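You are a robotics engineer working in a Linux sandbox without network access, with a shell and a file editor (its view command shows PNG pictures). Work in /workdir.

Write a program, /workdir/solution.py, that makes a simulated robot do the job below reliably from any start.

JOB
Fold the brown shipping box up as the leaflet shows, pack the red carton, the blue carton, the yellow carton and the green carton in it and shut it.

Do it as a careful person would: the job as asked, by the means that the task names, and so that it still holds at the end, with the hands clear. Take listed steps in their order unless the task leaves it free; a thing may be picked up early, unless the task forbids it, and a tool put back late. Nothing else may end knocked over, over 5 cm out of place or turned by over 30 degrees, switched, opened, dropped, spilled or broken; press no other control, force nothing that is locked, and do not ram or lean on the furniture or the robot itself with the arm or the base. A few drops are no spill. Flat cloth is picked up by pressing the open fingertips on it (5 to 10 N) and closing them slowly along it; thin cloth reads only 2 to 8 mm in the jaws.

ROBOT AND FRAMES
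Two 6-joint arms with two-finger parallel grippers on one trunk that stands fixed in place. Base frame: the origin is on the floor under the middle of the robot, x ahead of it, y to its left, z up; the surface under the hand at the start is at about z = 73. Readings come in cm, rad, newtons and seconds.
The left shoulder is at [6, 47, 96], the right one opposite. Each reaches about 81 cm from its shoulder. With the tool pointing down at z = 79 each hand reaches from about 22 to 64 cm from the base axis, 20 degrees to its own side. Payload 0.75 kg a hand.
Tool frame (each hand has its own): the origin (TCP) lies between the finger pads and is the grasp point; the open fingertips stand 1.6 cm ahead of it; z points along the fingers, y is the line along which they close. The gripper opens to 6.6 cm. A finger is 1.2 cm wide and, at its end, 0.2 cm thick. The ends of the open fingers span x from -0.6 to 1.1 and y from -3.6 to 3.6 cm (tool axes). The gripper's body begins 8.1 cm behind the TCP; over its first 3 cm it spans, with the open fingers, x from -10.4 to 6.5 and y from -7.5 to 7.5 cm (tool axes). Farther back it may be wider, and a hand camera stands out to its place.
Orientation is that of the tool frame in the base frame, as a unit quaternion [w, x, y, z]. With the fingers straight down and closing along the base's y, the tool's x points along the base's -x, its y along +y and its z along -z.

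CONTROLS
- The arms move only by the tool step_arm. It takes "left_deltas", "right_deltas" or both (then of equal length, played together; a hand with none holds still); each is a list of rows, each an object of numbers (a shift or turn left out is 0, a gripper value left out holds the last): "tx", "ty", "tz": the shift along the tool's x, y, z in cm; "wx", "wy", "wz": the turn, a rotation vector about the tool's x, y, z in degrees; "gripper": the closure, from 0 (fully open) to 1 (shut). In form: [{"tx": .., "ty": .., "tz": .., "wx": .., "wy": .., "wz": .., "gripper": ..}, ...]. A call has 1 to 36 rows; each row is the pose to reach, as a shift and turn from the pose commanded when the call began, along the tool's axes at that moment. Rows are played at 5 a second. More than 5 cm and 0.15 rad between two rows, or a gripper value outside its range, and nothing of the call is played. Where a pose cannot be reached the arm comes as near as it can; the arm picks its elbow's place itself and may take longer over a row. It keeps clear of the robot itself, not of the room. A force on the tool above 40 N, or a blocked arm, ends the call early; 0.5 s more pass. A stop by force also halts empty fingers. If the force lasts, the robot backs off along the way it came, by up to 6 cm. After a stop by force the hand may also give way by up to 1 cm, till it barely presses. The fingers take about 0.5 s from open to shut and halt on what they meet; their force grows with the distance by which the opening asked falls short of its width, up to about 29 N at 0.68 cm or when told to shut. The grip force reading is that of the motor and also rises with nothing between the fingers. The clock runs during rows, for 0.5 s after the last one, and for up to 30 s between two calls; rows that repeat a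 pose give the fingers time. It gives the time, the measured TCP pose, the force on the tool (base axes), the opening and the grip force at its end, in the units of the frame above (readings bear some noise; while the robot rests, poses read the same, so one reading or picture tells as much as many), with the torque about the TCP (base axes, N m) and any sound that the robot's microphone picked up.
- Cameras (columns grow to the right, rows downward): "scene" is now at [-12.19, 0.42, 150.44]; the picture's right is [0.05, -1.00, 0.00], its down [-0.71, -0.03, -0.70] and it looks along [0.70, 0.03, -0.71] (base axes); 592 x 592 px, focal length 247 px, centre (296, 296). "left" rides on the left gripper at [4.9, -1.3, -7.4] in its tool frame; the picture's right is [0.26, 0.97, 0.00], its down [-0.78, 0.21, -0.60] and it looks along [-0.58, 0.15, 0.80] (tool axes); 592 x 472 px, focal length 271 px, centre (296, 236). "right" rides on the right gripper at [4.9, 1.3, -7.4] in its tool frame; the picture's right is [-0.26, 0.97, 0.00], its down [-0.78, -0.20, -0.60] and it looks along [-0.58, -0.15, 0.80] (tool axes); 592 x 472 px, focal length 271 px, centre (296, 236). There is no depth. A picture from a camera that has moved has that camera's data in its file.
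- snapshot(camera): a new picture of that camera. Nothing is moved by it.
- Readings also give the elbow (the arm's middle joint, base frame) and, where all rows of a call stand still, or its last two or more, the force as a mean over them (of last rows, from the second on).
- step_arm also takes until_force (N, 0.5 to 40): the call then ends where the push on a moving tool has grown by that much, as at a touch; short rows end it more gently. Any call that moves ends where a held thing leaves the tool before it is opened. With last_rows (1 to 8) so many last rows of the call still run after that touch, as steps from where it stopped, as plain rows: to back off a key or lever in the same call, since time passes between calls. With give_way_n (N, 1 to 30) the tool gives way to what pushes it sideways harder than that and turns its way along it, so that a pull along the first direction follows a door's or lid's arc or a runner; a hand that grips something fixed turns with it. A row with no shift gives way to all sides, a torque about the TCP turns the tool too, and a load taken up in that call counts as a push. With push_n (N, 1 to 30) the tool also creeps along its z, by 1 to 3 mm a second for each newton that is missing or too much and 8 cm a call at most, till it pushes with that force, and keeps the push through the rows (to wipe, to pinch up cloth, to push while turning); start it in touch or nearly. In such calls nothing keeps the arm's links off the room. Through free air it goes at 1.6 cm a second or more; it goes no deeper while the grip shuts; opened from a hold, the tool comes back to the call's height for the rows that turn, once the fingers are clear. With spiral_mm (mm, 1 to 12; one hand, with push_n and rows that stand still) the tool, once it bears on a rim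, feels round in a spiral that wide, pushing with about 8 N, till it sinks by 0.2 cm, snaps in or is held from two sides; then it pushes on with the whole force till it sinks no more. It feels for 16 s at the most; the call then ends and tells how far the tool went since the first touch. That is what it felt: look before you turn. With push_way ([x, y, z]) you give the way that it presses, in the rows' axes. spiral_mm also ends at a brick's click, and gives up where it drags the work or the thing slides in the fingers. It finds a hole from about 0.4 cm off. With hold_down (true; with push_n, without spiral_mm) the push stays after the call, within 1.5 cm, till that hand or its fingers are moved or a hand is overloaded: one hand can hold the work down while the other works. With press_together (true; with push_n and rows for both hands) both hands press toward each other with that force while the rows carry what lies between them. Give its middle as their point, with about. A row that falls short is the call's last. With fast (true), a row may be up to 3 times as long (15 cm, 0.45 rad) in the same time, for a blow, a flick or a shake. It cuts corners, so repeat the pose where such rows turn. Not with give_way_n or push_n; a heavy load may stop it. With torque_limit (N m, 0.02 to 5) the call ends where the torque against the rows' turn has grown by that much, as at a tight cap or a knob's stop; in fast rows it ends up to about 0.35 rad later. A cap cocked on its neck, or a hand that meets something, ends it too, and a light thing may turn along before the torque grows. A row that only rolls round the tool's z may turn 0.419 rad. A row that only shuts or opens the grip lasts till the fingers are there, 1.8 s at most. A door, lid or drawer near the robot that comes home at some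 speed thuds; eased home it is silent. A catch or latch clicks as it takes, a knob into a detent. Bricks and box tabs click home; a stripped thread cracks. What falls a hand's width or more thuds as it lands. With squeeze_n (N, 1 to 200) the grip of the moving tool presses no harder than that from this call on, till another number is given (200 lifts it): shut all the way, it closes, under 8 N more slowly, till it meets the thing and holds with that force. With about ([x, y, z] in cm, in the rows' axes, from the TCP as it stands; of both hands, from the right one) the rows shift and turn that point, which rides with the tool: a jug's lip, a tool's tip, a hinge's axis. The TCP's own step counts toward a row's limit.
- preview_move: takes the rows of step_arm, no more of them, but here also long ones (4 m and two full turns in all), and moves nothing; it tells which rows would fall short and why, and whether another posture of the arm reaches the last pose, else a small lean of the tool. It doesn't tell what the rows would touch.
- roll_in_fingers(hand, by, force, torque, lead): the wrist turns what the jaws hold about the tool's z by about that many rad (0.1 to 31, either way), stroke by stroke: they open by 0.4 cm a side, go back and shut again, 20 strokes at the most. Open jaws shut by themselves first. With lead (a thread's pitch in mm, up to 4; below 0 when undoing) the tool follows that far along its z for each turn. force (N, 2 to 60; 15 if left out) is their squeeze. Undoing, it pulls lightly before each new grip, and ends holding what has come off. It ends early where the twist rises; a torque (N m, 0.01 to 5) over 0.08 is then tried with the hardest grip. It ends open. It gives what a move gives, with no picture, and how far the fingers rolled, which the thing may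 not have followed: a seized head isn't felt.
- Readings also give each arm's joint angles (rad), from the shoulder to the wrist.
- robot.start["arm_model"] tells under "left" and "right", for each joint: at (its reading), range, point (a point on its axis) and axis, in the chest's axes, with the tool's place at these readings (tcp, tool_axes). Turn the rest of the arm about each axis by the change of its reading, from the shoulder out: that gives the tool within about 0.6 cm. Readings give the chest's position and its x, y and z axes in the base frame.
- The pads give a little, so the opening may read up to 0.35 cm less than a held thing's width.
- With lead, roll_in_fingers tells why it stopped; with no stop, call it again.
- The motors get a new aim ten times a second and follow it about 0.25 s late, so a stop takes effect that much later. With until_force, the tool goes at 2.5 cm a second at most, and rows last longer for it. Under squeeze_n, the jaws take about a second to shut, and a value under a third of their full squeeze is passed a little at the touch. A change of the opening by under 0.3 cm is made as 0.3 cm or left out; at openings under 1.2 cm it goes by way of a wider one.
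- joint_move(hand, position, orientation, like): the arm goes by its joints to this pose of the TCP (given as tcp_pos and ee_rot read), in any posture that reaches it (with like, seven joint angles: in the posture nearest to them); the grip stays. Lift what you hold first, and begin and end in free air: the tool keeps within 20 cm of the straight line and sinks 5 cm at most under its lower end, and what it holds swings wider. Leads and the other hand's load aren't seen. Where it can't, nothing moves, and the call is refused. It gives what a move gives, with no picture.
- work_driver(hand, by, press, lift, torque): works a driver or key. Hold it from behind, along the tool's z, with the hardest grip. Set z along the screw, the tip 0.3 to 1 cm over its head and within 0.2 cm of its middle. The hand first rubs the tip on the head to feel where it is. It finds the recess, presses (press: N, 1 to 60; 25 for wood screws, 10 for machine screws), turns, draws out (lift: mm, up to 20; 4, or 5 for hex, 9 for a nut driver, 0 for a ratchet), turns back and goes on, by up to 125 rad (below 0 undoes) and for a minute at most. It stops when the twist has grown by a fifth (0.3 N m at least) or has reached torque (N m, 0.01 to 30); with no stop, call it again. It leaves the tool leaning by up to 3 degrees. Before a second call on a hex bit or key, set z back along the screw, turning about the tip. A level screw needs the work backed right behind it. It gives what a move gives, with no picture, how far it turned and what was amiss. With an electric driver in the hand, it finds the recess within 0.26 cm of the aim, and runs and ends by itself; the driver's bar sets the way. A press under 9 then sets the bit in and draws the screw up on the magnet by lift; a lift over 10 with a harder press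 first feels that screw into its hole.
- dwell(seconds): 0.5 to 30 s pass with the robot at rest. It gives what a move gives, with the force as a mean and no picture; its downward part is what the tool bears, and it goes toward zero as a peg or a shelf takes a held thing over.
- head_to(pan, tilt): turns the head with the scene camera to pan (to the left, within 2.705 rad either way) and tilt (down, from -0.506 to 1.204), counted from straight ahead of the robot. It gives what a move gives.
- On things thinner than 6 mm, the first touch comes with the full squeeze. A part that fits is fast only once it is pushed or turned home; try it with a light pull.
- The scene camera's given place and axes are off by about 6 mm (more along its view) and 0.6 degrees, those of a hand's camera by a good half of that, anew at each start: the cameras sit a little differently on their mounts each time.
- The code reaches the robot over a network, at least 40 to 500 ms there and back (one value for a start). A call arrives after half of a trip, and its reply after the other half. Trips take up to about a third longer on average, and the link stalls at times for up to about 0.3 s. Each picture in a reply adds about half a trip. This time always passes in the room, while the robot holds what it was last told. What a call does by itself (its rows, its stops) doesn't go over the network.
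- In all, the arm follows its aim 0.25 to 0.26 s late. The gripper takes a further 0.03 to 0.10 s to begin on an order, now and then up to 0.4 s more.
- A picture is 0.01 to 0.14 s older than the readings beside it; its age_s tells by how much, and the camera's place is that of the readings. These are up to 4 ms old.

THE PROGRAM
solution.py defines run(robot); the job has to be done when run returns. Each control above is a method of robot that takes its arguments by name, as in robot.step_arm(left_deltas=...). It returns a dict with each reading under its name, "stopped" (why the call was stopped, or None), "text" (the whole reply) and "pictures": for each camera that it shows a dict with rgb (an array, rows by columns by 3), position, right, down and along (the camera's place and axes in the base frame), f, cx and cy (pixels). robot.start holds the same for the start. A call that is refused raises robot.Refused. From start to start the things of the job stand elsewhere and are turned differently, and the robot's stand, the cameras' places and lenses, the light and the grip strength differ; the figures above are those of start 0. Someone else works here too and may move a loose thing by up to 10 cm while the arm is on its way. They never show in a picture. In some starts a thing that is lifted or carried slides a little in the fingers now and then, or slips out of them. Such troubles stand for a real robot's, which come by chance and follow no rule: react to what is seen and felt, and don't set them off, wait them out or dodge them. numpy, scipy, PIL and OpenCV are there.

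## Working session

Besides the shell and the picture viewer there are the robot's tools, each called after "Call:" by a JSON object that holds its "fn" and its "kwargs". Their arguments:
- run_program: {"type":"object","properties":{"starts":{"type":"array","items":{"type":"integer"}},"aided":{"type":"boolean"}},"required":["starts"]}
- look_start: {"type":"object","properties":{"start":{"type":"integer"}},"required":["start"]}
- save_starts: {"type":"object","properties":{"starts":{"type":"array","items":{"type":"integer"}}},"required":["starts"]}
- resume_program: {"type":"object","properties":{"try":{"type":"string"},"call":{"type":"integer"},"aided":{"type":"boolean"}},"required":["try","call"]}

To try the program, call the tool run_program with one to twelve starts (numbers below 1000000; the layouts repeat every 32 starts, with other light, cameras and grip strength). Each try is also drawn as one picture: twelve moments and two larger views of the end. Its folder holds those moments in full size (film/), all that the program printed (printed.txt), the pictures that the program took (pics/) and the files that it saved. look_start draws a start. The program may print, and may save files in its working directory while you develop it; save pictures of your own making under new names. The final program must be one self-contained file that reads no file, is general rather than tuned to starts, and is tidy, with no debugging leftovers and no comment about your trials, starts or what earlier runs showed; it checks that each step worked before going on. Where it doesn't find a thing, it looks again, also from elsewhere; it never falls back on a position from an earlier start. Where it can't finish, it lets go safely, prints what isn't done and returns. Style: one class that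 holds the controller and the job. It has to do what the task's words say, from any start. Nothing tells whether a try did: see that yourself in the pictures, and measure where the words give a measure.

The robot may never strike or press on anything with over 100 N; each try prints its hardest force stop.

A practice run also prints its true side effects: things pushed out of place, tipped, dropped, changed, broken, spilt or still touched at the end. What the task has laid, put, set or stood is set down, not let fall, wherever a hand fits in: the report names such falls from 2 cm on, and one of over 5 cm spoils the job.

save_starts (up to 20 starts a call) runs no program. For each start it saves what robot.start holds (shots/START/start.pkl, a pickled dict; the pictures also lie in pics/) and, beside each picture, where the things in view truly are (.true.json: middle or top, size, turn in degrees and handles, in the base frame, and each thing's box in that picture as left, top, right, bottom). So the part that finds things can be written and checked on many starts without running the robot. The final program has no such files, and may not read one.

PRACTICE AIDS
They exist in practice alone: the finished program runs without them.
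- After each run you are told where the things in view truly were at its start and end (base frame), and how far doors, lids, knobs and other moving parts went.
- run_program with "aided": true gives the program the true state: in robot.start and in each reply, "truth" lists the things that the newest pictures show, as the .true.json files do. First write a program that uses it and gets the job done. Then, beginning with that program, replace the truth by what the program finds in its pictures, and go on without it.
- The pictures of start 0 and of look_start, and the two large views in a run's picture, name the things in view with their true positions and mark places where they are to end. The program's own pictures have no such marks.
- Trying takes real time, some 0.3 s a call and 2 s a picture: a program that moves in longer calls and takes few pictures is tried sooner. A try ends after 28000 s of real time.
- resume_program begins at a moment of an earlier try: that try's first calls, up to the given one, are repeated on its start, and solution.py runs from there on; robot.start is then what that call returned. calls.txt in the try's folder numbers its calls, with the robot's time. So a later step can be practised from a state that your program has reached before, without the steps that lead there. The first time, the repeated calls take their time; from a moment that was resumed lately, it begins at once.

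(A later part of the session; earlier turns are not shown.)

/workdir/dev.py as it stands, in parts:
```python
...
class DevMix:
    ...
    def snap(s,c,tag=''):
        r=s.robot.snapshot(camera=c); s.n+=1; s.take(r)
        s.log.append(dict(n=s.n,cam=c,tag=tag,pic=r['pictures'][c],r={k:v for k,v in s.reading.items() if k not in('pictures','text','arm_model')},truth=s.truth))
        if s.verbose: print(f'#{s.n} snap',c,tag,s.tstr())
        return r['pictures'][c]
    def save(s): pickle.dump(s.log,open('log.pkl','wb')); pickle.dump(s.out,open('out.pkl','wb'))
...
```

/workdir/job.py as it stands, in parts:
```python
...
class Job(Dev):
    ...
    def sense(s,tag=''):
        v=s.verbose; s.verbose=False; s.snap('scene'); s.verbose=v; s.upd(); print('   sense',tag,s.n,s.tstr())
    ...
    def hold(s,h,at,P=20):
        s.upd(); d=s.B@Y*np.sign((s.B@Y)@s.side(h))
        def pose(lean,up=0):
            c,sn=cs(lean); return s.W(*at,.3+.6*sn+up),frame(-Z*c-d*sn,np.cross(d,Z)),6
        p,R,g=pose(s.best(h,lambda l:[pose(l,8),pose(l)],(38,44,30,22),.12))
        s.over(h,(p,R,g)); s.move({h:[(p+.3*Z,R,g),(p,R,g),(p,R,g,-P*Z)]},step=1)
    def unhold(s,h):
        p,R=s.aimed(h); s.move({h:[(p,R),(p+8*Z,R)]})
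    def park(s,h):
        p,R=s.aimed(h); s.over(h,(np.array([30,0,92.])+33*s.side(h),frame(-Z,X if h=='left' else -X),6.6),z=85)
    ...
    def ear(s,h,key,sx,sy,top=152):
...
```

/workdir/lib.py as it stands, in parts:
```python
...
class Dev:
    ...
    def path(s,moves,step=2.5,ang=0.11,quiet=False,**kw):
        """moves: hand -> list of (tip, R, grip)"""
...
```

```bash
cd /workdir && ls && cat core.py && cat dev.py
```

```text
__pycache__
core.py
dev.py
geo.py
job.py
job_old.py
kin.py
lib.py
mont.py
pics
pnp.pkl
runs
shots
solution.py
start0
summ.py
t1.py
t2.py
t3.py
t4.py
t5.py
t6.py
t7.py
t8.py
t9.py
vis0.py
import numpy as np
from scipy.spatial import cKDTree
from scipy.spatial.transform import Rotation

HANDS = ("left", "right")
X, Y, Z = np.eye(3)
DOWN = np.diag([-1.0, 1.0, -1.0])
JOINTS = [0, 1, 3, 4, 5, 6]
TIP = 1.6
JAW = 6.6
LEAD_UP = np.array([3, 10, 9, 4, 2, 4]) / 1000
LEAD_DOWN = np.array([-3, -28, -7, -4, -5, -4]) / 1000
STIFFNESS = np.array([200, 270, 270, 60, 75, 40])


def unit(v):
    v = np.asarray(v, float)
    return v / np.linalg.norm(v)


def turn(vector):
    angle = np.sqrt(vector @ vector)
    if angle < 1e-12:
        return np.eye(3)
    x, y, z = vector / angle
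    k = np.array([[0, -z, y], [z, 0, -x], [-y, x, 0]])
    return np.eye(3) + np.sin(angle) * k + (1 - np.cos(angle)) * (k @ k)


def rot(axis, degrees):
    return turn(unit(axis) * np.radians(degrees))


def rotvec(matrix):
    return Rotation.from_matrix(matrix).as_rotvec()


def frame(z, y):
    z = unit(z)
    y = unit(y - z * (np.asarray(y) @ z))
    return np.column_stack([np.cross(y, z), y, z])


def block(x, y, depth):
    spans = [np.linspace(a, b, int(abs(b - a) / 1.6) + 2) for a, b in (x, y, (-depth[0], -depth[1]))]
    grid = np.array(np.meshgrid(*spans)).reshape(3, -1).T
    return grid[((grid == grid.min(0)) | (grid == grid.max(0))).any(1)]


BODY = np.vstack([block((-3, 3), (-7.5, 7.5), (9, 11.5)), block((-10.4, 3), (-3.2, 3.2), (11, 16)),
                  block((3, 6.5), (-3, 3), (8.5, 11.5)), block((-3.3, 3.3), (-3.3, 3.3), (16, 24))])
FINGER = np.array([[i * (0.6 + 0.31 * min(d, 7)), j * (0.2 + 0.36 * min(d, 7)), -d]
                   for d in np.arange(0, 9, 0.8) for i in (-1, 0, 1) for j in (0, 1)])


def hull(tip, tool, gap=JAW, *_):
    """Points on the outside of a gripper: its fingers from the tips up, then its body."""
    finger = FINGER + gap / 2 * Y
    return tip + np.vstack([np.stack([finger, finger * [1, -1, 1]], 1).reshape(-1, 3), BODY]) @ tool.T


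class Failure(Exception):
    pass


class Core:
    def __init__(self, robot):
        self.robot = robot
        self.reading = robot.start
        self.model = {h: self.arm_model(h) for h in HANDS}
        self.offset = {h: np.zeros(6) for h in HANDS}
        self.sent = {h: self.read_pose(h) for h in HANDS}
        self.aim = {h: self.joints(h) for h in HANDS}
        self.slip = {h: np.zeros(6) for h in HANDS}
        self.trim = {h: np.zeros(6) for h in HANDS}
        self.gap = {h: self.width(h) for h in HANDS}
        self.motor = dict(self.aim)
        self.push = {h: np.zeros(3) for h in HANDS}

    def arm_model(self, hand):
        m = self.robot.start["arm_model"][hand]
        chest = np.array(self.robot.start["chest position"])
        u, _, v = np.linalg.svd(np.array(m["tool_axes"]).T)
        return dict(
            at=np.array(m["at"])[JOINTS], range=np.array(m["range"])[JOINTS],
            point=np.array(m["point"])[JOINTS] + chest,
            axis=np.array([unit(m["axis"][j]) for j in JOINTS]),
            tip=np.array(m["tcp"]) + chest + TIP * (u @ v)[:, 2], tool=u @ v)

    def forward(self, hand, q, jacobian=False):
        m = self.model[hand]
        r, t, axes, points = np.eye(3), np.zeros(3), [], []
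        for axis, point, angle in zip(m["axis"], m["point"], q - m["at"]):
            axes.append(r @ axis)
            points.append(r @ point + t)
            r = r @ turn(axis * angle)
            t = points[-1] - r @ point
        tip = r @ m["tip"] + t
        if not jacobian:
            return tip, r @ m["tool"]
        axes = np.array(axes)
        return tip, r @ m["tool"], np.vstack([np.cross(axes, tip - np.array(points)).T, axes.T])

    def limits(self, hand):
        low, high = (self.model[hand]["range"] + self.offset[hand][:, None] + [0.04, -0.04]).T
        low[2], low[4] = 0.25, 0.05
        return low, high

    def slack(self, hand, q, error):
        low, high = self.limits(hand)
        return min((q - low).min(), (high - q).min(), 2 * (high - q)[1]) if error < 0.05 else -error

    def solve(self, hand, tip, tool):
        """The posture with the most slack that has the fingertips there."""
        model, found = self.model[hand], []
        wrist = tip - 21 * tool[:, 2] - model["point"][0]
        home = model["point"][4] - model["point"][0]
        bearing = (np.arctan2(wrist[1], wrist[0]) - np.arctan2(home[1], home[0])) * model["axis"][0][2]
        for twist in (0, 1.3, -1.3):
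            q = np.array([model["at"][0] + bearing, 0.7, 1.4, twist, 1.0, 0])
            x = self.forward(hand, q)[1].T @ tool[:, 0]
            q[5] = np.arctan2(x[1], x[0]) * np.sign(model["axis"][5] @ model["tool"][:, 2])
            q, error = self.inverse(hand, tip, tool, q)
            found.append((self.slack(hand, q, error), q))
            if error < 0.05:
                break
        return max(found, key=lambda f: f[0])

    def room(self, hand, poses, other=None):
        """The least slack along a way through these poses: in the joints, to the trunk and to the other hand."""
        least, q = self.solve(hand, *poses[0][:2])
        tree = None if other is None else cKDTree(other)
        for (p0, r0, *_), (p1, r1, gap, *_) in zip(poses[:1] + poses, poses):
            spin = rotvec(r0.T @ r1)
            count = int(max(np.linalg.norm(p1 - p0) / 4, np.linalg.norm(spin) / 0.2)) + 1
            for u in np.arange(1, count + 1) / count:
                if least < 0:
                    return least
                q, error = self.inverse(hand, p0 + u * (p1 - p0), r0 @ turn(u * spin), q)
                points = hull(*self.forward(hand, q - self.offset[hand]), gap)
                least = min(least, self.slack(hand, q, error),
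                            np.maximum(points[:, 0] - 18, points[:, 2] - 83.2).min() / 3)
                if tree is not None:
                    least = min(least, (tree.query(points, distance_upper_bound=6)[0].min() - 1.5) / 8)
        return least

    def travel(self, hand, tip, tool, gap=None):
        """Goes by the joints through free air, never lower than the lower end."""
        slack, goal = self.solve(hand, np.asarray(tip, float), tool)
        if slack < 0:
            raise Failure(f"the {hand} hand cannot reach {np.round(tip)}")
        start, (p0, r0) = self.aim[hand] + self.offset[hand], self.aimed(hand)
        gap = self.gap[hand] if gap is None else gap
        rows, last = [], (p0, r0)
        for u in np.linspace(0, 1, 121)[1:]:
            q = start + u * (goal - start)
            p, r = self.forward(hand, q)
            if u == 1 or np.linalg.norm(p - last[0]) > 2.8 or np.linalg.norm(rotvec(last[1].T @ r)) > 0.1:
                last = p.copy(), r
                floor = p0[2] + u * (tip[2] - p0[2])
                if p[2] < floor - 0.05:
                    q = self.inverse(hand, np.r_[p[:2], floor], r, q)[0]
                rows.append((q - self.offset[hand], self.gap[hand] + u * (gap - self.gap[hand]), np.zeros(3)))
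        return self.play({hand: rows})

    def inverse(self, hand, tip, tool, q):
        low, high = self.limits(hand)
        weight = np.array([1, 1, 1, 10, 10, 10])
        for _ in range(40):
            p, r, jac = self.forward(hand, q, True)
            error = np.r_[tip - p, rotvec(tool @ r.T)] * weight
            if np.linalg.norm(error) < 0.005:
                break
            jac = jac * weight[:, None]
            step = np.linalg.solve(jac.T @ jac + 0.1 * np.eye(6), jac.T @ error)
            q = np.clip(q + step * min(1, 0.4 / abs(step).max()), low, high)
        return q, np.linalg.norm(error)

    def read_pose(self, hand):
        w, x, y, z = self.reading[hand + "_ee_rot"]
        return np.array(self.reading[hand + "_tcp_pos"]), Rotation.from_quat([x, y, z, w]).as_matrix()

    def joints(self, hand):
        return np.array(self.reading[hand + "_joint angles"])[JOINTS]

    def width(self, hand):
        return self.reading[hand + "_gripper_width"]

    def force(self, hand):
        return np.array(self.reading[hand + "_contact_force"])

    def pose(self, hand):
        return self.forward(hand, self.joints(hand) + self.offset[hand])

    def aimed(self, hand):
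        return self.forward(hand, self.aim[hand] + self.offset[hand])

    def plan(self, goals, step, swing):
        """goals: hand -> [(tip, tool, gap, push)]; gives hand -> [(joint angles, gap, push)], one for each row."""
        last = {h: (*self.aimed(h), self.gap[h], self.push[h]) for h in goals}
        q = {h: self.aim[h] + self.offset[h] for h in goals}
        rows = {h: [] for h in goals}
        for k in range(max(map(len, goals.values()))):
            goal = {}
            for h, way in goals.items():
                tip, tool, gap, push = (*way[min(k, len(way) - 1)], None, None)[:4]
                goal[h] = (np.asarray(tip, float), tool, last[h][2] if gap is None else gap,
                           np.zeros(3) if push is None else np.asarray(push, float))
            count = max(max(np.linalg.norm(goal[h][0] - last[h][0]) / step,
                            np.linalg.norm(rotvec(last[h][1].T @ goal[h][1])) / swing,
                            np.linalg.norm(goal[h][3] - last[h][3]) / 5) for h in goals)
            count = max(1, int(np.ceil(count - 1e-3)))
            for h in goals:
                (p0, r0, g0, f0), (p1, r1, g1, f1) = last[h], goal[h]
                for u in np.arange(1, count + 1) / count:
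                    q[h], error = self.inverse(h, p0 + u * (p1 - p0), r0 @ turn(u * rotvec(r0.T @ r1)), q[h])
                    if error > 0.4:
                        raise Failure(f"the {h} hand cannot reach {np.round(p0 + u * (p1 - p0), 1)} {q[h]}")
                    rows[h].append((q[h] - self.offset[h], g0 + u * (g1 - g0), f0 + u * (f1 - f0)))
            last = goal
        return rows

    def play(self, rows, lead=1.0, **options):
        total = len(next(iter(rows.values())))
        poses = {}
        for h, way in rows.items():
            poses[h] = []
            for q, gap, push in way:
                self.slip[h] = np.clip(self.slip[h] + (q - self.aim[h]) / 0.002, -1, 1)
                self.aim[h], self.push[h] = q, push
                ahead = (LEAD_UP + LEAD_DOWN) / 2 + lead * self.slip[h] * (LEAD_UP - LEAD_DOWN) / 2
                bend = push @ self.forward(h, q + self.offset[h], True)[2][:3] / 100 / STIFFNESS
                self.motor[h] = q + ahead + bend + self.trim[h]
                tip, tool = self.forward(h, self.motor[h])
                poses[h].append((tip - TIP * tool[:, 2], tool, gap))
        for first in range(0, total, 36):
            deltas = {}
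            for h in rows:
                p0, r0 = self.sent[h]
                deltas[h + "_deltas"] = []
                for p, r, gap in poses[h][first:first + 36]:
                    values = np.r_[r0.T @ (p - p0), np.degrees(rotvec(r0.T @ r)), np.clip(round(20 - 20 * gap / JAW) / 20, 0, 1)]
                    deltas[h + "_deltas"].append(dict(zip(("tx", "ty", "tz", "wx", "wy", "wz", "gripper"), map(float, values))))
                self.sent[h], self.gap[h] = (p, r), gap
            self.reading = self.robot.step_arm(**deltas, **options)
            self.after_call(rows)
            if self.reading["stopped"] or "out of reach" in self.reading["text"]:
                for h in rows:
                    self.sent[h], self.aim[h], self.push[h] = self.read_pose(h), self.joints(h), np.zeros(3)
                if not self.reading["stopped"] or "out of reach" in self.reading["stopped"]:
                    raise Failure("a pose was out of reach")
                return False
        return True

    def after_call(self, rows):
        pass

    def move(self, goals, step=2.2, swing=0.1, **options):
        return self.play(self.plan(goals, step, swing), **options)

    def go(self, hand, tip, tool=None, gap=None, push=None, **options):
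        return self.move({hand: [(tip, self.aimed(hand)[1] if tool is None else tool, gap, push)]}, **options)
STATE=('sent','aim','slip','gap','motor','push')
import copy, pickle, numpy as np
from core import *
np.set_printoptions(precision=2,suppress=True,linewidth=170)
SHORT={'right side':'sR','left side':'sL','right front ear':'feR','left front ear':'feL','right back ear':'beR','left back ear':'beL','front wall':'fw','wall top':'wt','inner wall':'iw','back wall':'bw','lid':'lid','lid flap':'flap','right lid wing':'wR','left lid wing':'wL'}
class DevMix:
    n=0; verbose=True
    def dev_init(s):
        s.log=[]; s.truth={}; s.take(s.robot.start); s.out=[]
    def restore(s,run):
        if not run or s.robot.start['time']<.1: return
        old=[o for o in pickle.load(open(f'/workdir/runs/{run}/out.pkl','rb')) if o['time']<=s.robot.start['time']+.01]
        for k,v in old[-1]['state'].items(): setattr(s,k,v)
        s.out=old
        s.n=max(int(l.split()[0]) for l in open(f'/workdir/runs/{run}/calls.txt') if l[0].isdigit() and float(l.split()[1])<=s.robot.start['time']+.06)
    def take(s,r):
        s.truth={}
        for t in r.get('truth',[]) or []:
            s.truth[t['name'].replace('brown shipping box','').strip() or 'box']=t
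    def tstr(s):
        b=s.truth.get('box')
        return (f"{b['centre']} {b['yaw']} t{b['tilt']} " if b else '')+' '.join(f"{v}={s.truth[k]['now']:.0f}" for k,v in SHORT.items() if k in s.truth and abs(s.truth[k]['now'])>=1)
    def after_call(s,rows):
        s.n+=1; r=s.reading; s.take(r)
        odd=[l for l in r['text'].split('\n') if not l.startswith(('time','left_','right_','chest','head','left joints','right joints','truth','stops so far','stopped in'))]
        if odd or r['stopped']: print('  !!',s.n,(r['stopped'] or '')[:90],odd)
        s.out.append(dict(time=r['time'],state=copy.deepcopy({k:getattr(s,k) for k in STATE}),n=s.n,stopped=r['stopped'],truth=s.truth,**{h:dict(cmd=s.motor[h].copy(),q=s.joints(h),F=s.force(h),T=np.array(r[h+'_ft_torque']),w=s.width(h),ff=r[h+'_finger_force']) for h in HANDS}))
        if s.verbose:
            o=f"#{s.n}"
            for h in rows:
                p,R=s.pose(h); c,C=s.aimed(h)
                o+=f" {h[0].upper()}{s.B.T@(p-s.c)} e{s.B.T@(p-c)} F{(s.B.T@s.force(h)).round(0)} w{s.width(h):.1f}/{r[h+'_finger_force']:.0f}"
            print(o,'|',s.tstr())
    def snap(s,c,tag=''):
        r=s.robot.snapshot(camera=c); s.n+=1; s.take(r)
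        s.log.append(dict(n=s.n,cam=c,tag=tag,pic=r['pictures'][c],r={k:v for k,v in s.reading.items() if k not in('pictures','text','arm_model')},truth=s.truth))
        if s.verbose: print(f'#{s.n} snap',c,tag,s.tstr())
        return r['pictures'][c]
    def save(s): pickle.dump(s.log,open('log.pkl','wb')); pickle.dump(s.out,open('out.pkl','wb'))
    def from_truth(s):
        b=s.truth['box']; s.B=rot(Z,b['yaw']); s.c=np.array([*b['centre'][:2],73.])
    def W(s,*p): return s.c+s.B@np.array(p,float)
class Dev(DevMix,Core):
    def __init__(s,robot):
        if 'arm_model' not in robot.start: robot.start['arm_model']=pickle.load(open('/workdir/shots/0/start.pkl','rb'))['arm_model']
        Core.__init__(s,robot); s.dev_init()
CAL0={'left':np.radians([1.22,0.7,-0.68,-4.81,1.65,-4.27]),'right':np.radians([-1.29,0.18,-0.91,3.15,1.67,-2.62])}
MOUNT={'left':(np.array([4.86,-1.28,-7.41]),np.array([[.26,.97,0],[-.78,.21,-.6],[-.58,.15,.8]]).T),'right':(np.array([4.86,1.29,-7.33]),np.array([[-.26,.97,0],[-.78,-.2,-.6],[-.58,-.15,.8]]).T)}
def look_pose(h,cam,target,down=-Z):
    t,M=MOUNT[h]; u,_,v=np.linalg.svd(M); M=u@v
    C=frame(np.asarray(target,float)-cam,down); R=C@M.T
    return np.asarray(cam)-R@t+TIP*R[:,2],R
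```

```bash
cd /workdir && cat job.py && cat solution.py
```

```text
from dev import *
NAMES={v:k for k,v in SHORT.items()}
def cs(deg): return np.cos(np.radians(deg)),np.sin(np.radians(deg))
def atan(y,x): return np.degrees(np.arctan2(y,x))
class Job(Dev):
    def __init__(s,robot,run=None):
        Dev.__init__(s,robot); s.ang={k:0. for k in NAMES}; s.restore(run); s.offset=CAL0; s.verbose=False
        for o in s.out: s.upd(o['truth'])
        s.upd()
    def upd(s,t=None):
        t=s.truth if t is None else t
        if 'box' in t: s.yaw=t['box']['yaw']; s.B=rot(Z,s.yaw); s.c=np.array([*t['box']['centre'][:2],73.])
        for k,v in NAMES.items():
            if v in t: s.ang[k]=t[v]['now']
    def sense(s,tag=''):
        v=s.verbose; s.verbose=False; s.snap('scene'); s.verbose=v; s.upd(); print('   sense',tag,s.n,s.tstr())
    def wait(s,t):
        r=s.robot.dwell(seconds=t); s.n+=1; s.take(r); s.upd()
    def grip(s,h): return s.reading[h+'_finger_force']
    def side(s,h): return Y if h=='left' else -Y
    def best(s,h,poses,options,enough=.25,other=None):
        ms=[]
        if other is None: other=hull(*s.aimed(HANDS[h=='left']),s.gap[HANDS[h=='left']])
        for o in options:
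            ms.append(s.room(h,poses(o),other))
            if ms[-1]>enough: break
        k=int(np.argmax(ms)); print('   option',options[k],np.round(ms,2))
        if ms[k]<0: raise Failure('no option')
        return options[k]
    def tool(s,h,u,ph,ga):
        t=np.cross(Z,u); t=t*np.sign(t@s.side(h))
        c,sn=cs(ph); y=u*c+Z*sn; z=u*sn-Z*c
        ga,flip=ga if isinstance(ga,tuple) else (ga,1)
        cg,sgm=cs(ga); sg=np.sign(u[0])*(1 if h=='left' else -1)*flip
        return frame(z*cg-t*sgm,y*sg),y,-z*.6*abs(sgm)
    def jaw(s,h,H,u,ga,x,z,ph,g,P=0,S=0,sq=0,end=1):
        """end=+1: outer fingertip at (x,z) from the hinge, -1: inner fingertip"""
        R,y,o=s.tool(h,u,ph,ga); return (H+u*x+Z*z-end*y*g/2+o,R,max(0,g-sq),-P*Z-S*u)
    def tips(s,h,H,u,ga):
        p,R=s.pose(h); y=R[:,1]*np.sign(R[:,1]@u); p=p-s.tool(h,u,0,ga)[2]-H
        return p+y*s.width(h)/2,p-y*s.width(h)/2
    def over(s,h,pose,z=81):
        """rise, travel, and stop above the pose"""
        p,R=s.aimed(h); q=np.array(pose[0])
        if p[2]<z-.5: s.go(h,np.r_[p[:2],z])
        s.travel(h,np.r_[q[:2],max(z,q[2])],pose[1],pose[2])
    def pinch(s,h,H,u,ga,L,top=12.5,P=18,S=5):
        """lifts a flat wall a little; gives the way to let go"""
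        g0=6.6; outer=lambda *a,**k:s.jaw(h,H,u,ga,*a,**k); tips=lambda:s.tips(h,H,u,ga)
        s.over(h,outer(L+.7,3,2,g0))
        s.move({h:[outer(L+.7,2,2,g0)]},squeeze_n=200)
        s.move({h:[outer(L+.7,.55,2,g0),outer(L+.7,.55,2,g0,15)]},step=.6); zi=tips()[1][2]
        s.move({h:[outer(L+.7,.55,2,g0),outer(L+.7,0,-6,g0),outer(L+.7,0,-6,g0,6)]},step=.6); zo=tips()[0][2]
        ph=np.degrees(np.arcsin((zo-zi)/g0))-.3
        s.move({h:[outer(L+.7,zo,-6,g0,5),outer(L-.3,zo,-6,g0,5,2)]},step=.3)
        x=tips()[0]@u; a=g0-L
        inner=lambda a,*r,up=0:s.jaw(h,H,u,ga,x-L-a,zi+up,*r,end=-1)
        s.move({h:[inner(a,ph,g0,6),inner(a,ph,g0,P)]})
        s.move({h:[inner(a-.35,ph,g0-.35,P,S,.3)]})
        def edge(th):
            b=a-.45-.015*th; c,sn=cs(th); D=np.array([L*c+.15*sn+b,L*sn-.15*c+.15+zo-zi])
            return b,atan(D[1],D[0]),np.linalg.norm(D)
        s.move({h:[inner(*edge(th),P,S,.35) for th in (4,8,top)]},swing=.012); a,ph,g=edge(top)
        s.upd(); print('pinched',s.tstr(),s.grip(h),np.array([zi,zo,x]))
        return [inner(a,ph,g+.2,4),inner(a,ph,g0,up=.5),inner(a-.5,0,g0,up=3),inner(a-.5,0,g0,up=8)]
    def bite_path(s,L,th0,top,most,clear=.7):
        c0,s0=cs(th0); E=L*c0+.15*s0; a=min(3,6.6-E-clear); sl=L*s0-.25
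        def at(th):
            c,sn=cs(th); D=np.array([L*c+.15*sn+a,L*sn-.15*c-.15])
            stuck=atan(D[1],D[0])-np.degrees(np.arcsin(min(1,sl/np.linalg.norm(D))))
            ph=min(most,max(stuck,th-75)); cp,sp=cs(ph)
            g=D@[cp,sp]-.07*(D@[-sp,cp]) if th-ph<86 else (.15+a*sn+.15*c)/(sn*cp-c*sp)
            return ph,g,stuck
        end=th0
        while end<top and (at(end+1)[2]<most or end-most>47): end+=1
        return a,[(th,*at(th)[:2]) for th in np.linspace(th0,end,9)]
    def bite(s,h,key,hinge,out,L,top=140,P=16,S=4,th0=None,helper=None,other=None):
        s.upd(); H=s.W(*hinge,0); u=s.B@out; th0=th0 or s.ang[key]
        def poses(o):
            a,way=s.bite_path(L,th0,top,o[1])
            return [s.jaw(h,H,u,o[0],-a,8,0,6.6,end=-1)]+[s.jaw(h,H,u,o[0],-a-.6*(ph>9),.3,ph,g,end=-1) for th,ph,g in way[::4]]
        ga,most=s.best(h,poses,[(ga,m) for m in (42,32) for ga in ((12,6,24,35,0) if helper is None else (30,35,24))],.2,other)
        a,way=s.bite_path(L,th0,top,most); _,ph,g=way[0]; g0=min(6.6,g+1.3)
        inner=lambda *r,up=0,dx=0:s.jaw(h,H,u,ga,dx-a,.3+up,*r,end=-1)
        s.over(h,inner(ph,g0)); s.move({h:[inner(ph,g0,up=L*cs(th0)[1]+1),inner(ph,g0,up=.6)]},step=1.2,squeeze_n=9)
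        if helper: leave,moved=helper(); H=H+moved
        s.move({h:[inner(ph,g0,up=.2),inner(ph,g0,P)]},step=.5)
        s.move({h:[inner(ph,g,P,S,.9)]*3})
        if helper: s.move(leave,step=1)
        o=f'bite {th0:.0f} a={a:.1f}'
        for th,ph,g in way:
            s.move({h:[inner(ph,g,P,S,np.interp(th,(50,90),(.9,.3)))]},swing=.025); s.upd()
            o+=f' {th:.0f}:{s.ang[key]:.0f}/{s.grip(h):.0f}/{s.width(h)-g:.1f}/a{-(s.tips(h,s.W(*hinge,0),u,ga)[1]@u):.1f}'
        s.wait(2); print(o,'held',s.ang[key])
        s.move({h:[inner(ph,min(6.6,g+1.5),6),inner(ph-5,6.6,2),inner(ph/2,6.6,up=.5,dx=.3),inner(0,6.6,up=2,dx=.8),inner(0,6.6,up=6,dx=.8)]},step=.6,squeeze_n=200)
        s.sense()
    def relay(s,A,B,key,sx,L=4.78):
        s.upd(); u=s.B@X*sx; ya=5.8*np.sign((s.B@Y)@s.side(A)); H=s.W(9.65*sx,ya,0); h=A; g0=6.6
        ga=s.best(h,lambda ga:[s.jaw(h,H,u,ga,L+.7,8,2,g0),s.jaw(h,H,u,ga,L+.7,0,-6,g0),s.jaw(h,H,u,ga,L-1,1,10,g0)],(30,35,40),.14,np.zeros((1,3)))
        def helper():
            c=s.c; return {A:s.pinch(A,H,u,ga,L)},-.3*u
        s.bite(B,key,(9.65*sx,-ya),X*sx,L,th0=12,helper=helper,other=hull(*s.jaw(h,H,u,ga,L,0,0,g0)))
    def take_wall(s,h,key,sx,y,c,yaw,extra=None):
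        s.upd(); H=s.W(9.65*sx,y,0); u=s.B@X*sx; th=s.ang[key]; ct,st=cs(th); T=rot(Z,(yaw-s.yaw+180)%360-180)
        at=lambda ga,r,g:s.jaw(h,H,u,ga,r*ct,.15+r*st,th-90,g,end=0)
        moved=lambda p:(np.array([*c,73.05])+T@(p[0]-s.c),T@p[1],p[2])
        ga=s.best(h,lambda ga:[at(ga,8,4),at(ga,2,4),moved(at(ga,2,4)),moved(at(ga,8,4))],(22,26,18,42),.14)
        s.over(h,at(ga,7,4)); s.move({h:[at(ga,7,4),at(ga,2,4)]},squeeze_n=200); s.move({h:[at(ga,2,0)]})
        s.move({h:[moved(at(ga,2,0))]},step=1,swing=.04); s.sense('carried')
    def leave_wall(s,h):
        p,R=s.aimed(h); s.move({h:[(p,R,4)]}); s.move({h:[(p-6*R[:,2],R,4)]}); s.sense()
    def heave(s,A,B,sx,top=54):
        """A holds the other side wall flat, B lifts the base by the wall that it grips"""
        s.upd(); u=-s.B@X*sx; ya=4*np.sign((s.B@Y)@s.side(A)); H=s.W(-9.65*sx,ya,0)
        at=lambda ga,up=0,P=0:s.jaw(A,H,u,ga,2.2,.3+up,0,0,P,end=0)
        ga=s.best(A,lambda ga:[at(ga,8),at(ga)],(25,15,35),.2)
        s.over(A,at(ga)); s.move({A:[at(ga,.5),at(ga),at(ga,0,18)]},step=1)
        p,R=s.aimed(B); ax=np.cross(Z,u); O=H+.1*Z; K=p-2*Z
        def lifted(al):
            T=rot(ax,al); T2=rot(ax,al*.6); return O+T@(K-O)+T2@(p-K),T2@R,0
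        print('room',s.room(B,[lifted(a) for a in (0,25,top)],hull(*at(ga))))
        s.verbose=True
        for al in (15,30,top): s.move({B:[lifted(a) for a in (al-10,al-5,al)]},step=.8)
        s.wait(3); s.sense('top')
        s.move({B:[lifted(a) for a in np.linspace(top,27,4)]},step=1)
        s.move({A:[at(ga),at(ga,4),at(ga,8)],B:[lifted(25),lifted(12),lifted(0)]},step=1)
        s.verbose=False; s.sense()
    def hold(s,h,at,P=20):
        s.upd(); d=s.B@Y*np.sign((s.B@Y)@s.side(h))
        def pose(lean,up=0):
            c,sn=cs(lean); return s.W(*at,.3+.6*sn+up),frame(-Z*c-d*sn,np.cross(d,Z)),6
        p,R,g=pose(s.best(h,lambda l:[pose(l,8),pose(l)],(38,44,30,22),.12))
        s.over(h,(p,R,g)); s.move({h:[(p+.3*Z,R,g),(p,R,g),(p,R,g,-P*Z)]},step=1)
    def unhold(s,h):
        p,R=s.aimed(h); s.move({h:[(p,R),(p+8*Z,R)]})
    def park(s,h):
        p,R=s.aimed(h); s.over(h,(np.array([30,0,92.])+33*s.side(h),frame(-Z,X if h=='left' else -X),6.6),z=85)
    def ear_pose(s,sx,sy,o,e,g=0,up=0,w=86):
        c,sn=cs(w); v=s.B@(X*sx*c+Z*sn); n=s.B@(-X*sx*sn+Z*c); t=s.B@Y*sy
        ce,se=cs(e); r=t*ce+n*se; m=n*ce-t*se; cl,sl=cs(o[0])
        return s.W(9.65*sx,7.8*sy,.15)+v*2.4+r*4.4+up*Z,frame(-v*cl-r*sl,m*o[1]),g
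    def ear(s,h,key,sx,sy,top=152):
        s.upd(); e0=s.ang[key]; w=86
        o=s.best(h,lambda o:[s.ear_pose(sx,sy,o,e0,4,4,w)]+[s.ear_pose(sx,sy,o,e) for e in np.linspace(e0,top,4)]+[s.ear_pose(sx,sy,o,90,3,4)],[(l,f) for l in (0,-10,10) for f in (1,-1)],.2)
        at=lambda *a,**k:s.ear_pose(sx,sy,o,*a,**k)
        s.over(h,at(e0,4,4,w)); s.move({h:[at(e0,4,4,w),at(e0,4,0,w)]}); s.move({h:[at(e0,0,0,w)]})
        o_=''
        for e in (45,90,120,top):
            s.move({h:[at(x) for x in np.linspace(e0,e,5)]},swing=.08); e0=e; s.upd(); o_+=f" {e}:{s.ang[key]:.0f}/{s.ang['sR' if sx>0 else 'sL']:.0f}"
        s.wait(2); print('   held',o_,s.tstr())
        s.move({h:[at(e) for e in np.linspace(top,90,5)]+[at(90,3)]}); s.move({h:[at(90,3,4)]}); s.sense()
    def drag(s,c,yaw,P=15):
        for i in range(8):
            s.upd(); dy=(yaw-s.yaw+180)%360-180; dc=np.r_[c,73]-s.c
            if abs(dy)<4 and np.linalg.norm(dc)<1.2: return
            pts={h:np.array([0,-9 if (s.B@Y)@s.side(h)<0 else 20,.3]) for h in HANDS}
            far=max(np.linalg.norm(dc+(rot(Z,dy)-np.eye(3))@s.B@p) for p in pts.values()); k=min(1.8,11/far)
            def at(h,u,up=0,P=0):
                B=rot(Z,s.yaw+u*k*dy); p=s.c+u*k*dc+B@pts[h]+up*Z
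                return p,frame(-Z-.2*s.side(h),X*s.side(h)[1]),1.5,-P*Z
            for h in HANDS: s.over(h,at(h,0),z=77)
            s.move({h:[at(h,0,.5),at(h,0),at(h,0,0,P)] for h in HANDS},step=1)
            s.move({h:[at(h,1,0,P),at(h,1),at(h,1,4)] for h in HANDS},step=.8)
            s.sense(f'drag {dc*k} {dy*k:.0f}')
    def crease(s,*a):
        key=a[1]
        for i in range(8):
            if s.ang[key]>82: return
            s.bite(*a) if s.ang[key]>5.5 else s.pinch(*a)
import sys; sys.path.insert(0,'/workdir')
from job import *
def run(robot):
    d=Job(robot,'040_start0')
    try:
        d.park('left'); d.hold('right',(0,5))
        d.ear('left','feR',1,-1); d.ear('left','feL',-1,-1)
        d.snap('left'); d.snap('right')
        d.park('left'); d.unhold('right'); d.park('right'); d.hold('left',(0,-5))
        d.ear('right','beR',1,1); d.ear('right','beL',-1,1)
        d.park('right'); d.unhold('left'); d.park('left'); d.sense()
    finally: d.save()
```

```bash
cd /workdir && cat > solution.py <<'E'
import sys; sys.path.insert(0,'/workdir')
from job import *
def run(robot):
    d=Job(robot,'040_start0')
    try:
        d.park('left'); d.hold('right',(0,11.5))
        d.ear('left','feR',1,-1); d.snap('left'); d.ear('left','feL',-1,-1)
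        d.snap('left'); d.snap('right')
        d.park('left'); d.unhold('right'); d.sense()
    finally: d.save()
E
cat t9.py | head -40
```

```text
import sys,pickle; from job import *
from kin import Fake
d=Job(Fake()); d.ang={k:0 for k in NAMES}
for cx,cy,yaw in ((38.6,6.5,180),(36,3,180),(36,0,180),(36,-2,180),(38,-2,170),(38,0,165)):
    d.c=np.array([cx,cy,73.]); d.B=rot(Z,yaw); print(cx,cy,yaw)
    for h,sy in (('left',-1),('right',1)):
        c,sn=cs(38); dd=d.side(h)*-1; other=hull(d.W(0,-sy*11.5,.6),frame(-Z*c-dd*sn,np.cross(dd,Z)),6)
        for sx in (1,-1):
            print('  ',h,sx,[round(d.room(h,[d.ear_pose(sx,sy,o,0,4,4)]+[d.ear_pose(sx,sy,o,e) for e in np.linspace(0,152,4)]+[d.ear_pose(sx,sy,o,90,3,4)],other),2) for o in [(l,f) for l in (0,10,-10) for f in (1,-1)]])
```

Call:
{"fn": "resume_program", "kwargs": {"try": "040_start0", "call": 127, "aided": true}}

```text
start 0: the program ran to its end; ended at 332 s after 34 calls; force stops 0; side effects: none; picture: runs/042_start0/film.png
truly, at the start (base frame, cm): brown shipping box middle [43.1, 3.1, 73.1], turned 161.0 degrees; red carton middle [51.0, 33.5, 74.2], turned -124.0 degrees; brown shipping box inside top [43.1, 3.0, 73.3], turned 161.0 degrees; blue carton middle [40.9, 43.4, 74.2], turned 110.0 degrees; yellow carton middle [37.6, -35.3, 73.9], turned 110.0 degrees; green carton middle [61.9, -40.6, 74.1], turned -74.0 degrees; brown shipping box lid middle [36.3, -16.4, 73.1], turned to 0.0 degrees (shut 90.0, open 0.0); brown shipping box back wall middle [39.6, -6.9, 73.1], turned to -0.0 degrees (shut 90.0, open 0.0); brown shipping box left lid wing middle [46.6, -20.3, 73.1], turned to 0.0 degrees (shut 90.0, open 0.0); brown shipping box right front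 ear middle [35.3, 17.2, 73.1], turned to -0.0 degrees (shut 90.0, open 0.0); brown shipping box lid flap middle [33.1, -25.4, 73.1], turned to 0.0 degrees (shut 90.0, open 0.0); brown shipping box left back ear middle [51.0, -10.8, 73.1], turned to 0.0 degrees (shut 90.0, open 0.0); brown shipping box right lid wing middle [25.8, -13.0, 73.1], turned to 0.0 degrees (shut 90.0, open 0.0); brown shipping box wall top middle [47.5, 15.7, 73.1], turned to -0.0 degrees (shut 90.0, open 0.0); brown shipping box front wall middle [46.6, 13.1, 73.1], turned to -0.0 degrees (shut 90.0, open 0.0); brown shipping box inner wall middle [48.4, 18.2, 73.1], turned to -0.0 degrees (shut 90.0, open 0.0)
truly, at the end (base frame, cm): brown shipping box middle [39.3, 6.4, 73.2], turned 179.0 degrees; red carton middle [51.0, 33.5, 74.2], turned -124.0 degrees; brown shipping box inside top [39.3, 6.3, 73.3], turned 179.0 degrees; blue carton middle [40.9, 43.4, 74.2], turned 110.0 degrees; yellow carton middle [37.6, -35.3, 73.9], turned 110.0 degrees; brown shipping box back wall middle [39.1, -4.1, 73.2], turned to -0.0 degrees (shut 90.0, open 0.0); brown shipping box right back ear middle [28.9, -3.9, 75.5], turned to -4.2 degrees (shut 90.0, open 0.0); brown shipping box lid middle [38.9, -14.2, 73.1], turned to 0.0 degrees (shut 90.0, open 0.0); brown shipping box left back ear middle [49.3, -4.3, 75.5], turned to -0.4 degrees (shut 90.0, open 0.0); brown shipping box right lid wing middle [27.9, -14.3, 73.2], turned to 0.6 degrees (shut 90.0, open 0.0); brown shipping box left lid wing middle [50.0, -14.7, 73.2], turned to 1.3 degrees (shut 90.0, open 0.0); brown shipping box right side middle [29.3, 6.6, 75.5], turned to 81.4 degrees (shut 90.0, open 0.0); brown shipping box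 left side middle [49.4, 6.3, 75.5], turned to 78.5 degrees (shut 90.0, open 0.0); brown shipping box lid flap middle [38.8, -23.8, 73.2], turned to 0.4 degrees (shut 90.0, open 0.0); brown shipping box right front ear middle [32.3, 14.7, 76.0], turned to 84.9 degrees (shut 90.0, open 0.0); brown shipping box left front ear middle [46.7, 14.3, 76.1], turned to 87.4 degrees (shut 90.0, open 0.0)
truly, parts that move: brown shipping box lid turns from 90 (shut) to 0 (open) degrees: 0 at the start, 0 to 0.3 on the way, 0 at the end; brown shipping box back wall turns from 90 (shut) to 0 (open) degrees: -0 at the start, -0.1 to 0.2 on the way, -0 at the end; brown shipping box left lid wing turns from 90 (shut) to 0 (open) degrees: 0 at the start, 0 to 1.3 on the way, 1.3 at the end; brown shipping box right front ear turns from 90 (shut) to 0 (open) degrees: -0 at the start, -4.2 to 148.8 on the way, 84.9 at the end; brown shipping box lid flap turns from 90 (shut) to 0 (open) degrees: 0 at the start, 0 to 0.5 on the way, 0.4 at the end; brown shipping box left back ear turns from 90 (shut) to 0 (open) degrees: 0 at the start, -0.4 to 0 on the way, -0.4 at the end; brown shipping box right lid wing turns from 90 (shut) to 0 (open) degrees: 0 at the start, 0 to 0.6 on the way, 0.6 at the end; brown shipping box wall top turns from 90 (shut) to 0 (open) degrees: -0 at the start, -0 to 0.1 on the way, 0.1 at the end
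   option 38 [0.43]
   option (0, -1) [-0.54  0.26]
   held  45:46/86 90:91/87 120:121/89 152:148/90 [38.9, 6.5, 73.1] -180.0 t0 sR=90 feR=149 beR=-4 wL=1
   sense  142 [38.9, 6.4, 73.1] -180.0 t0 sR=81 feR=85 beR=-4 wL=1
   option (0, -1) [-1.19  0.23]
   held  45:45/86 90:91/86 120:122/86 152:154/86 [39.2, 6.4, 73.2] 179.0 t0 sL=86 feL=154 beR=-4
   sense  155 [39.4, 6.4, 73.1] 179.0 t0 sL=79 feR=85 feL=88 beR=-4
   sense  161 [39.3, 6.4, 73.2] 179.0 t0 sR=81 sL=78 feR=85 feL=87 beR=-4 wL=1
```

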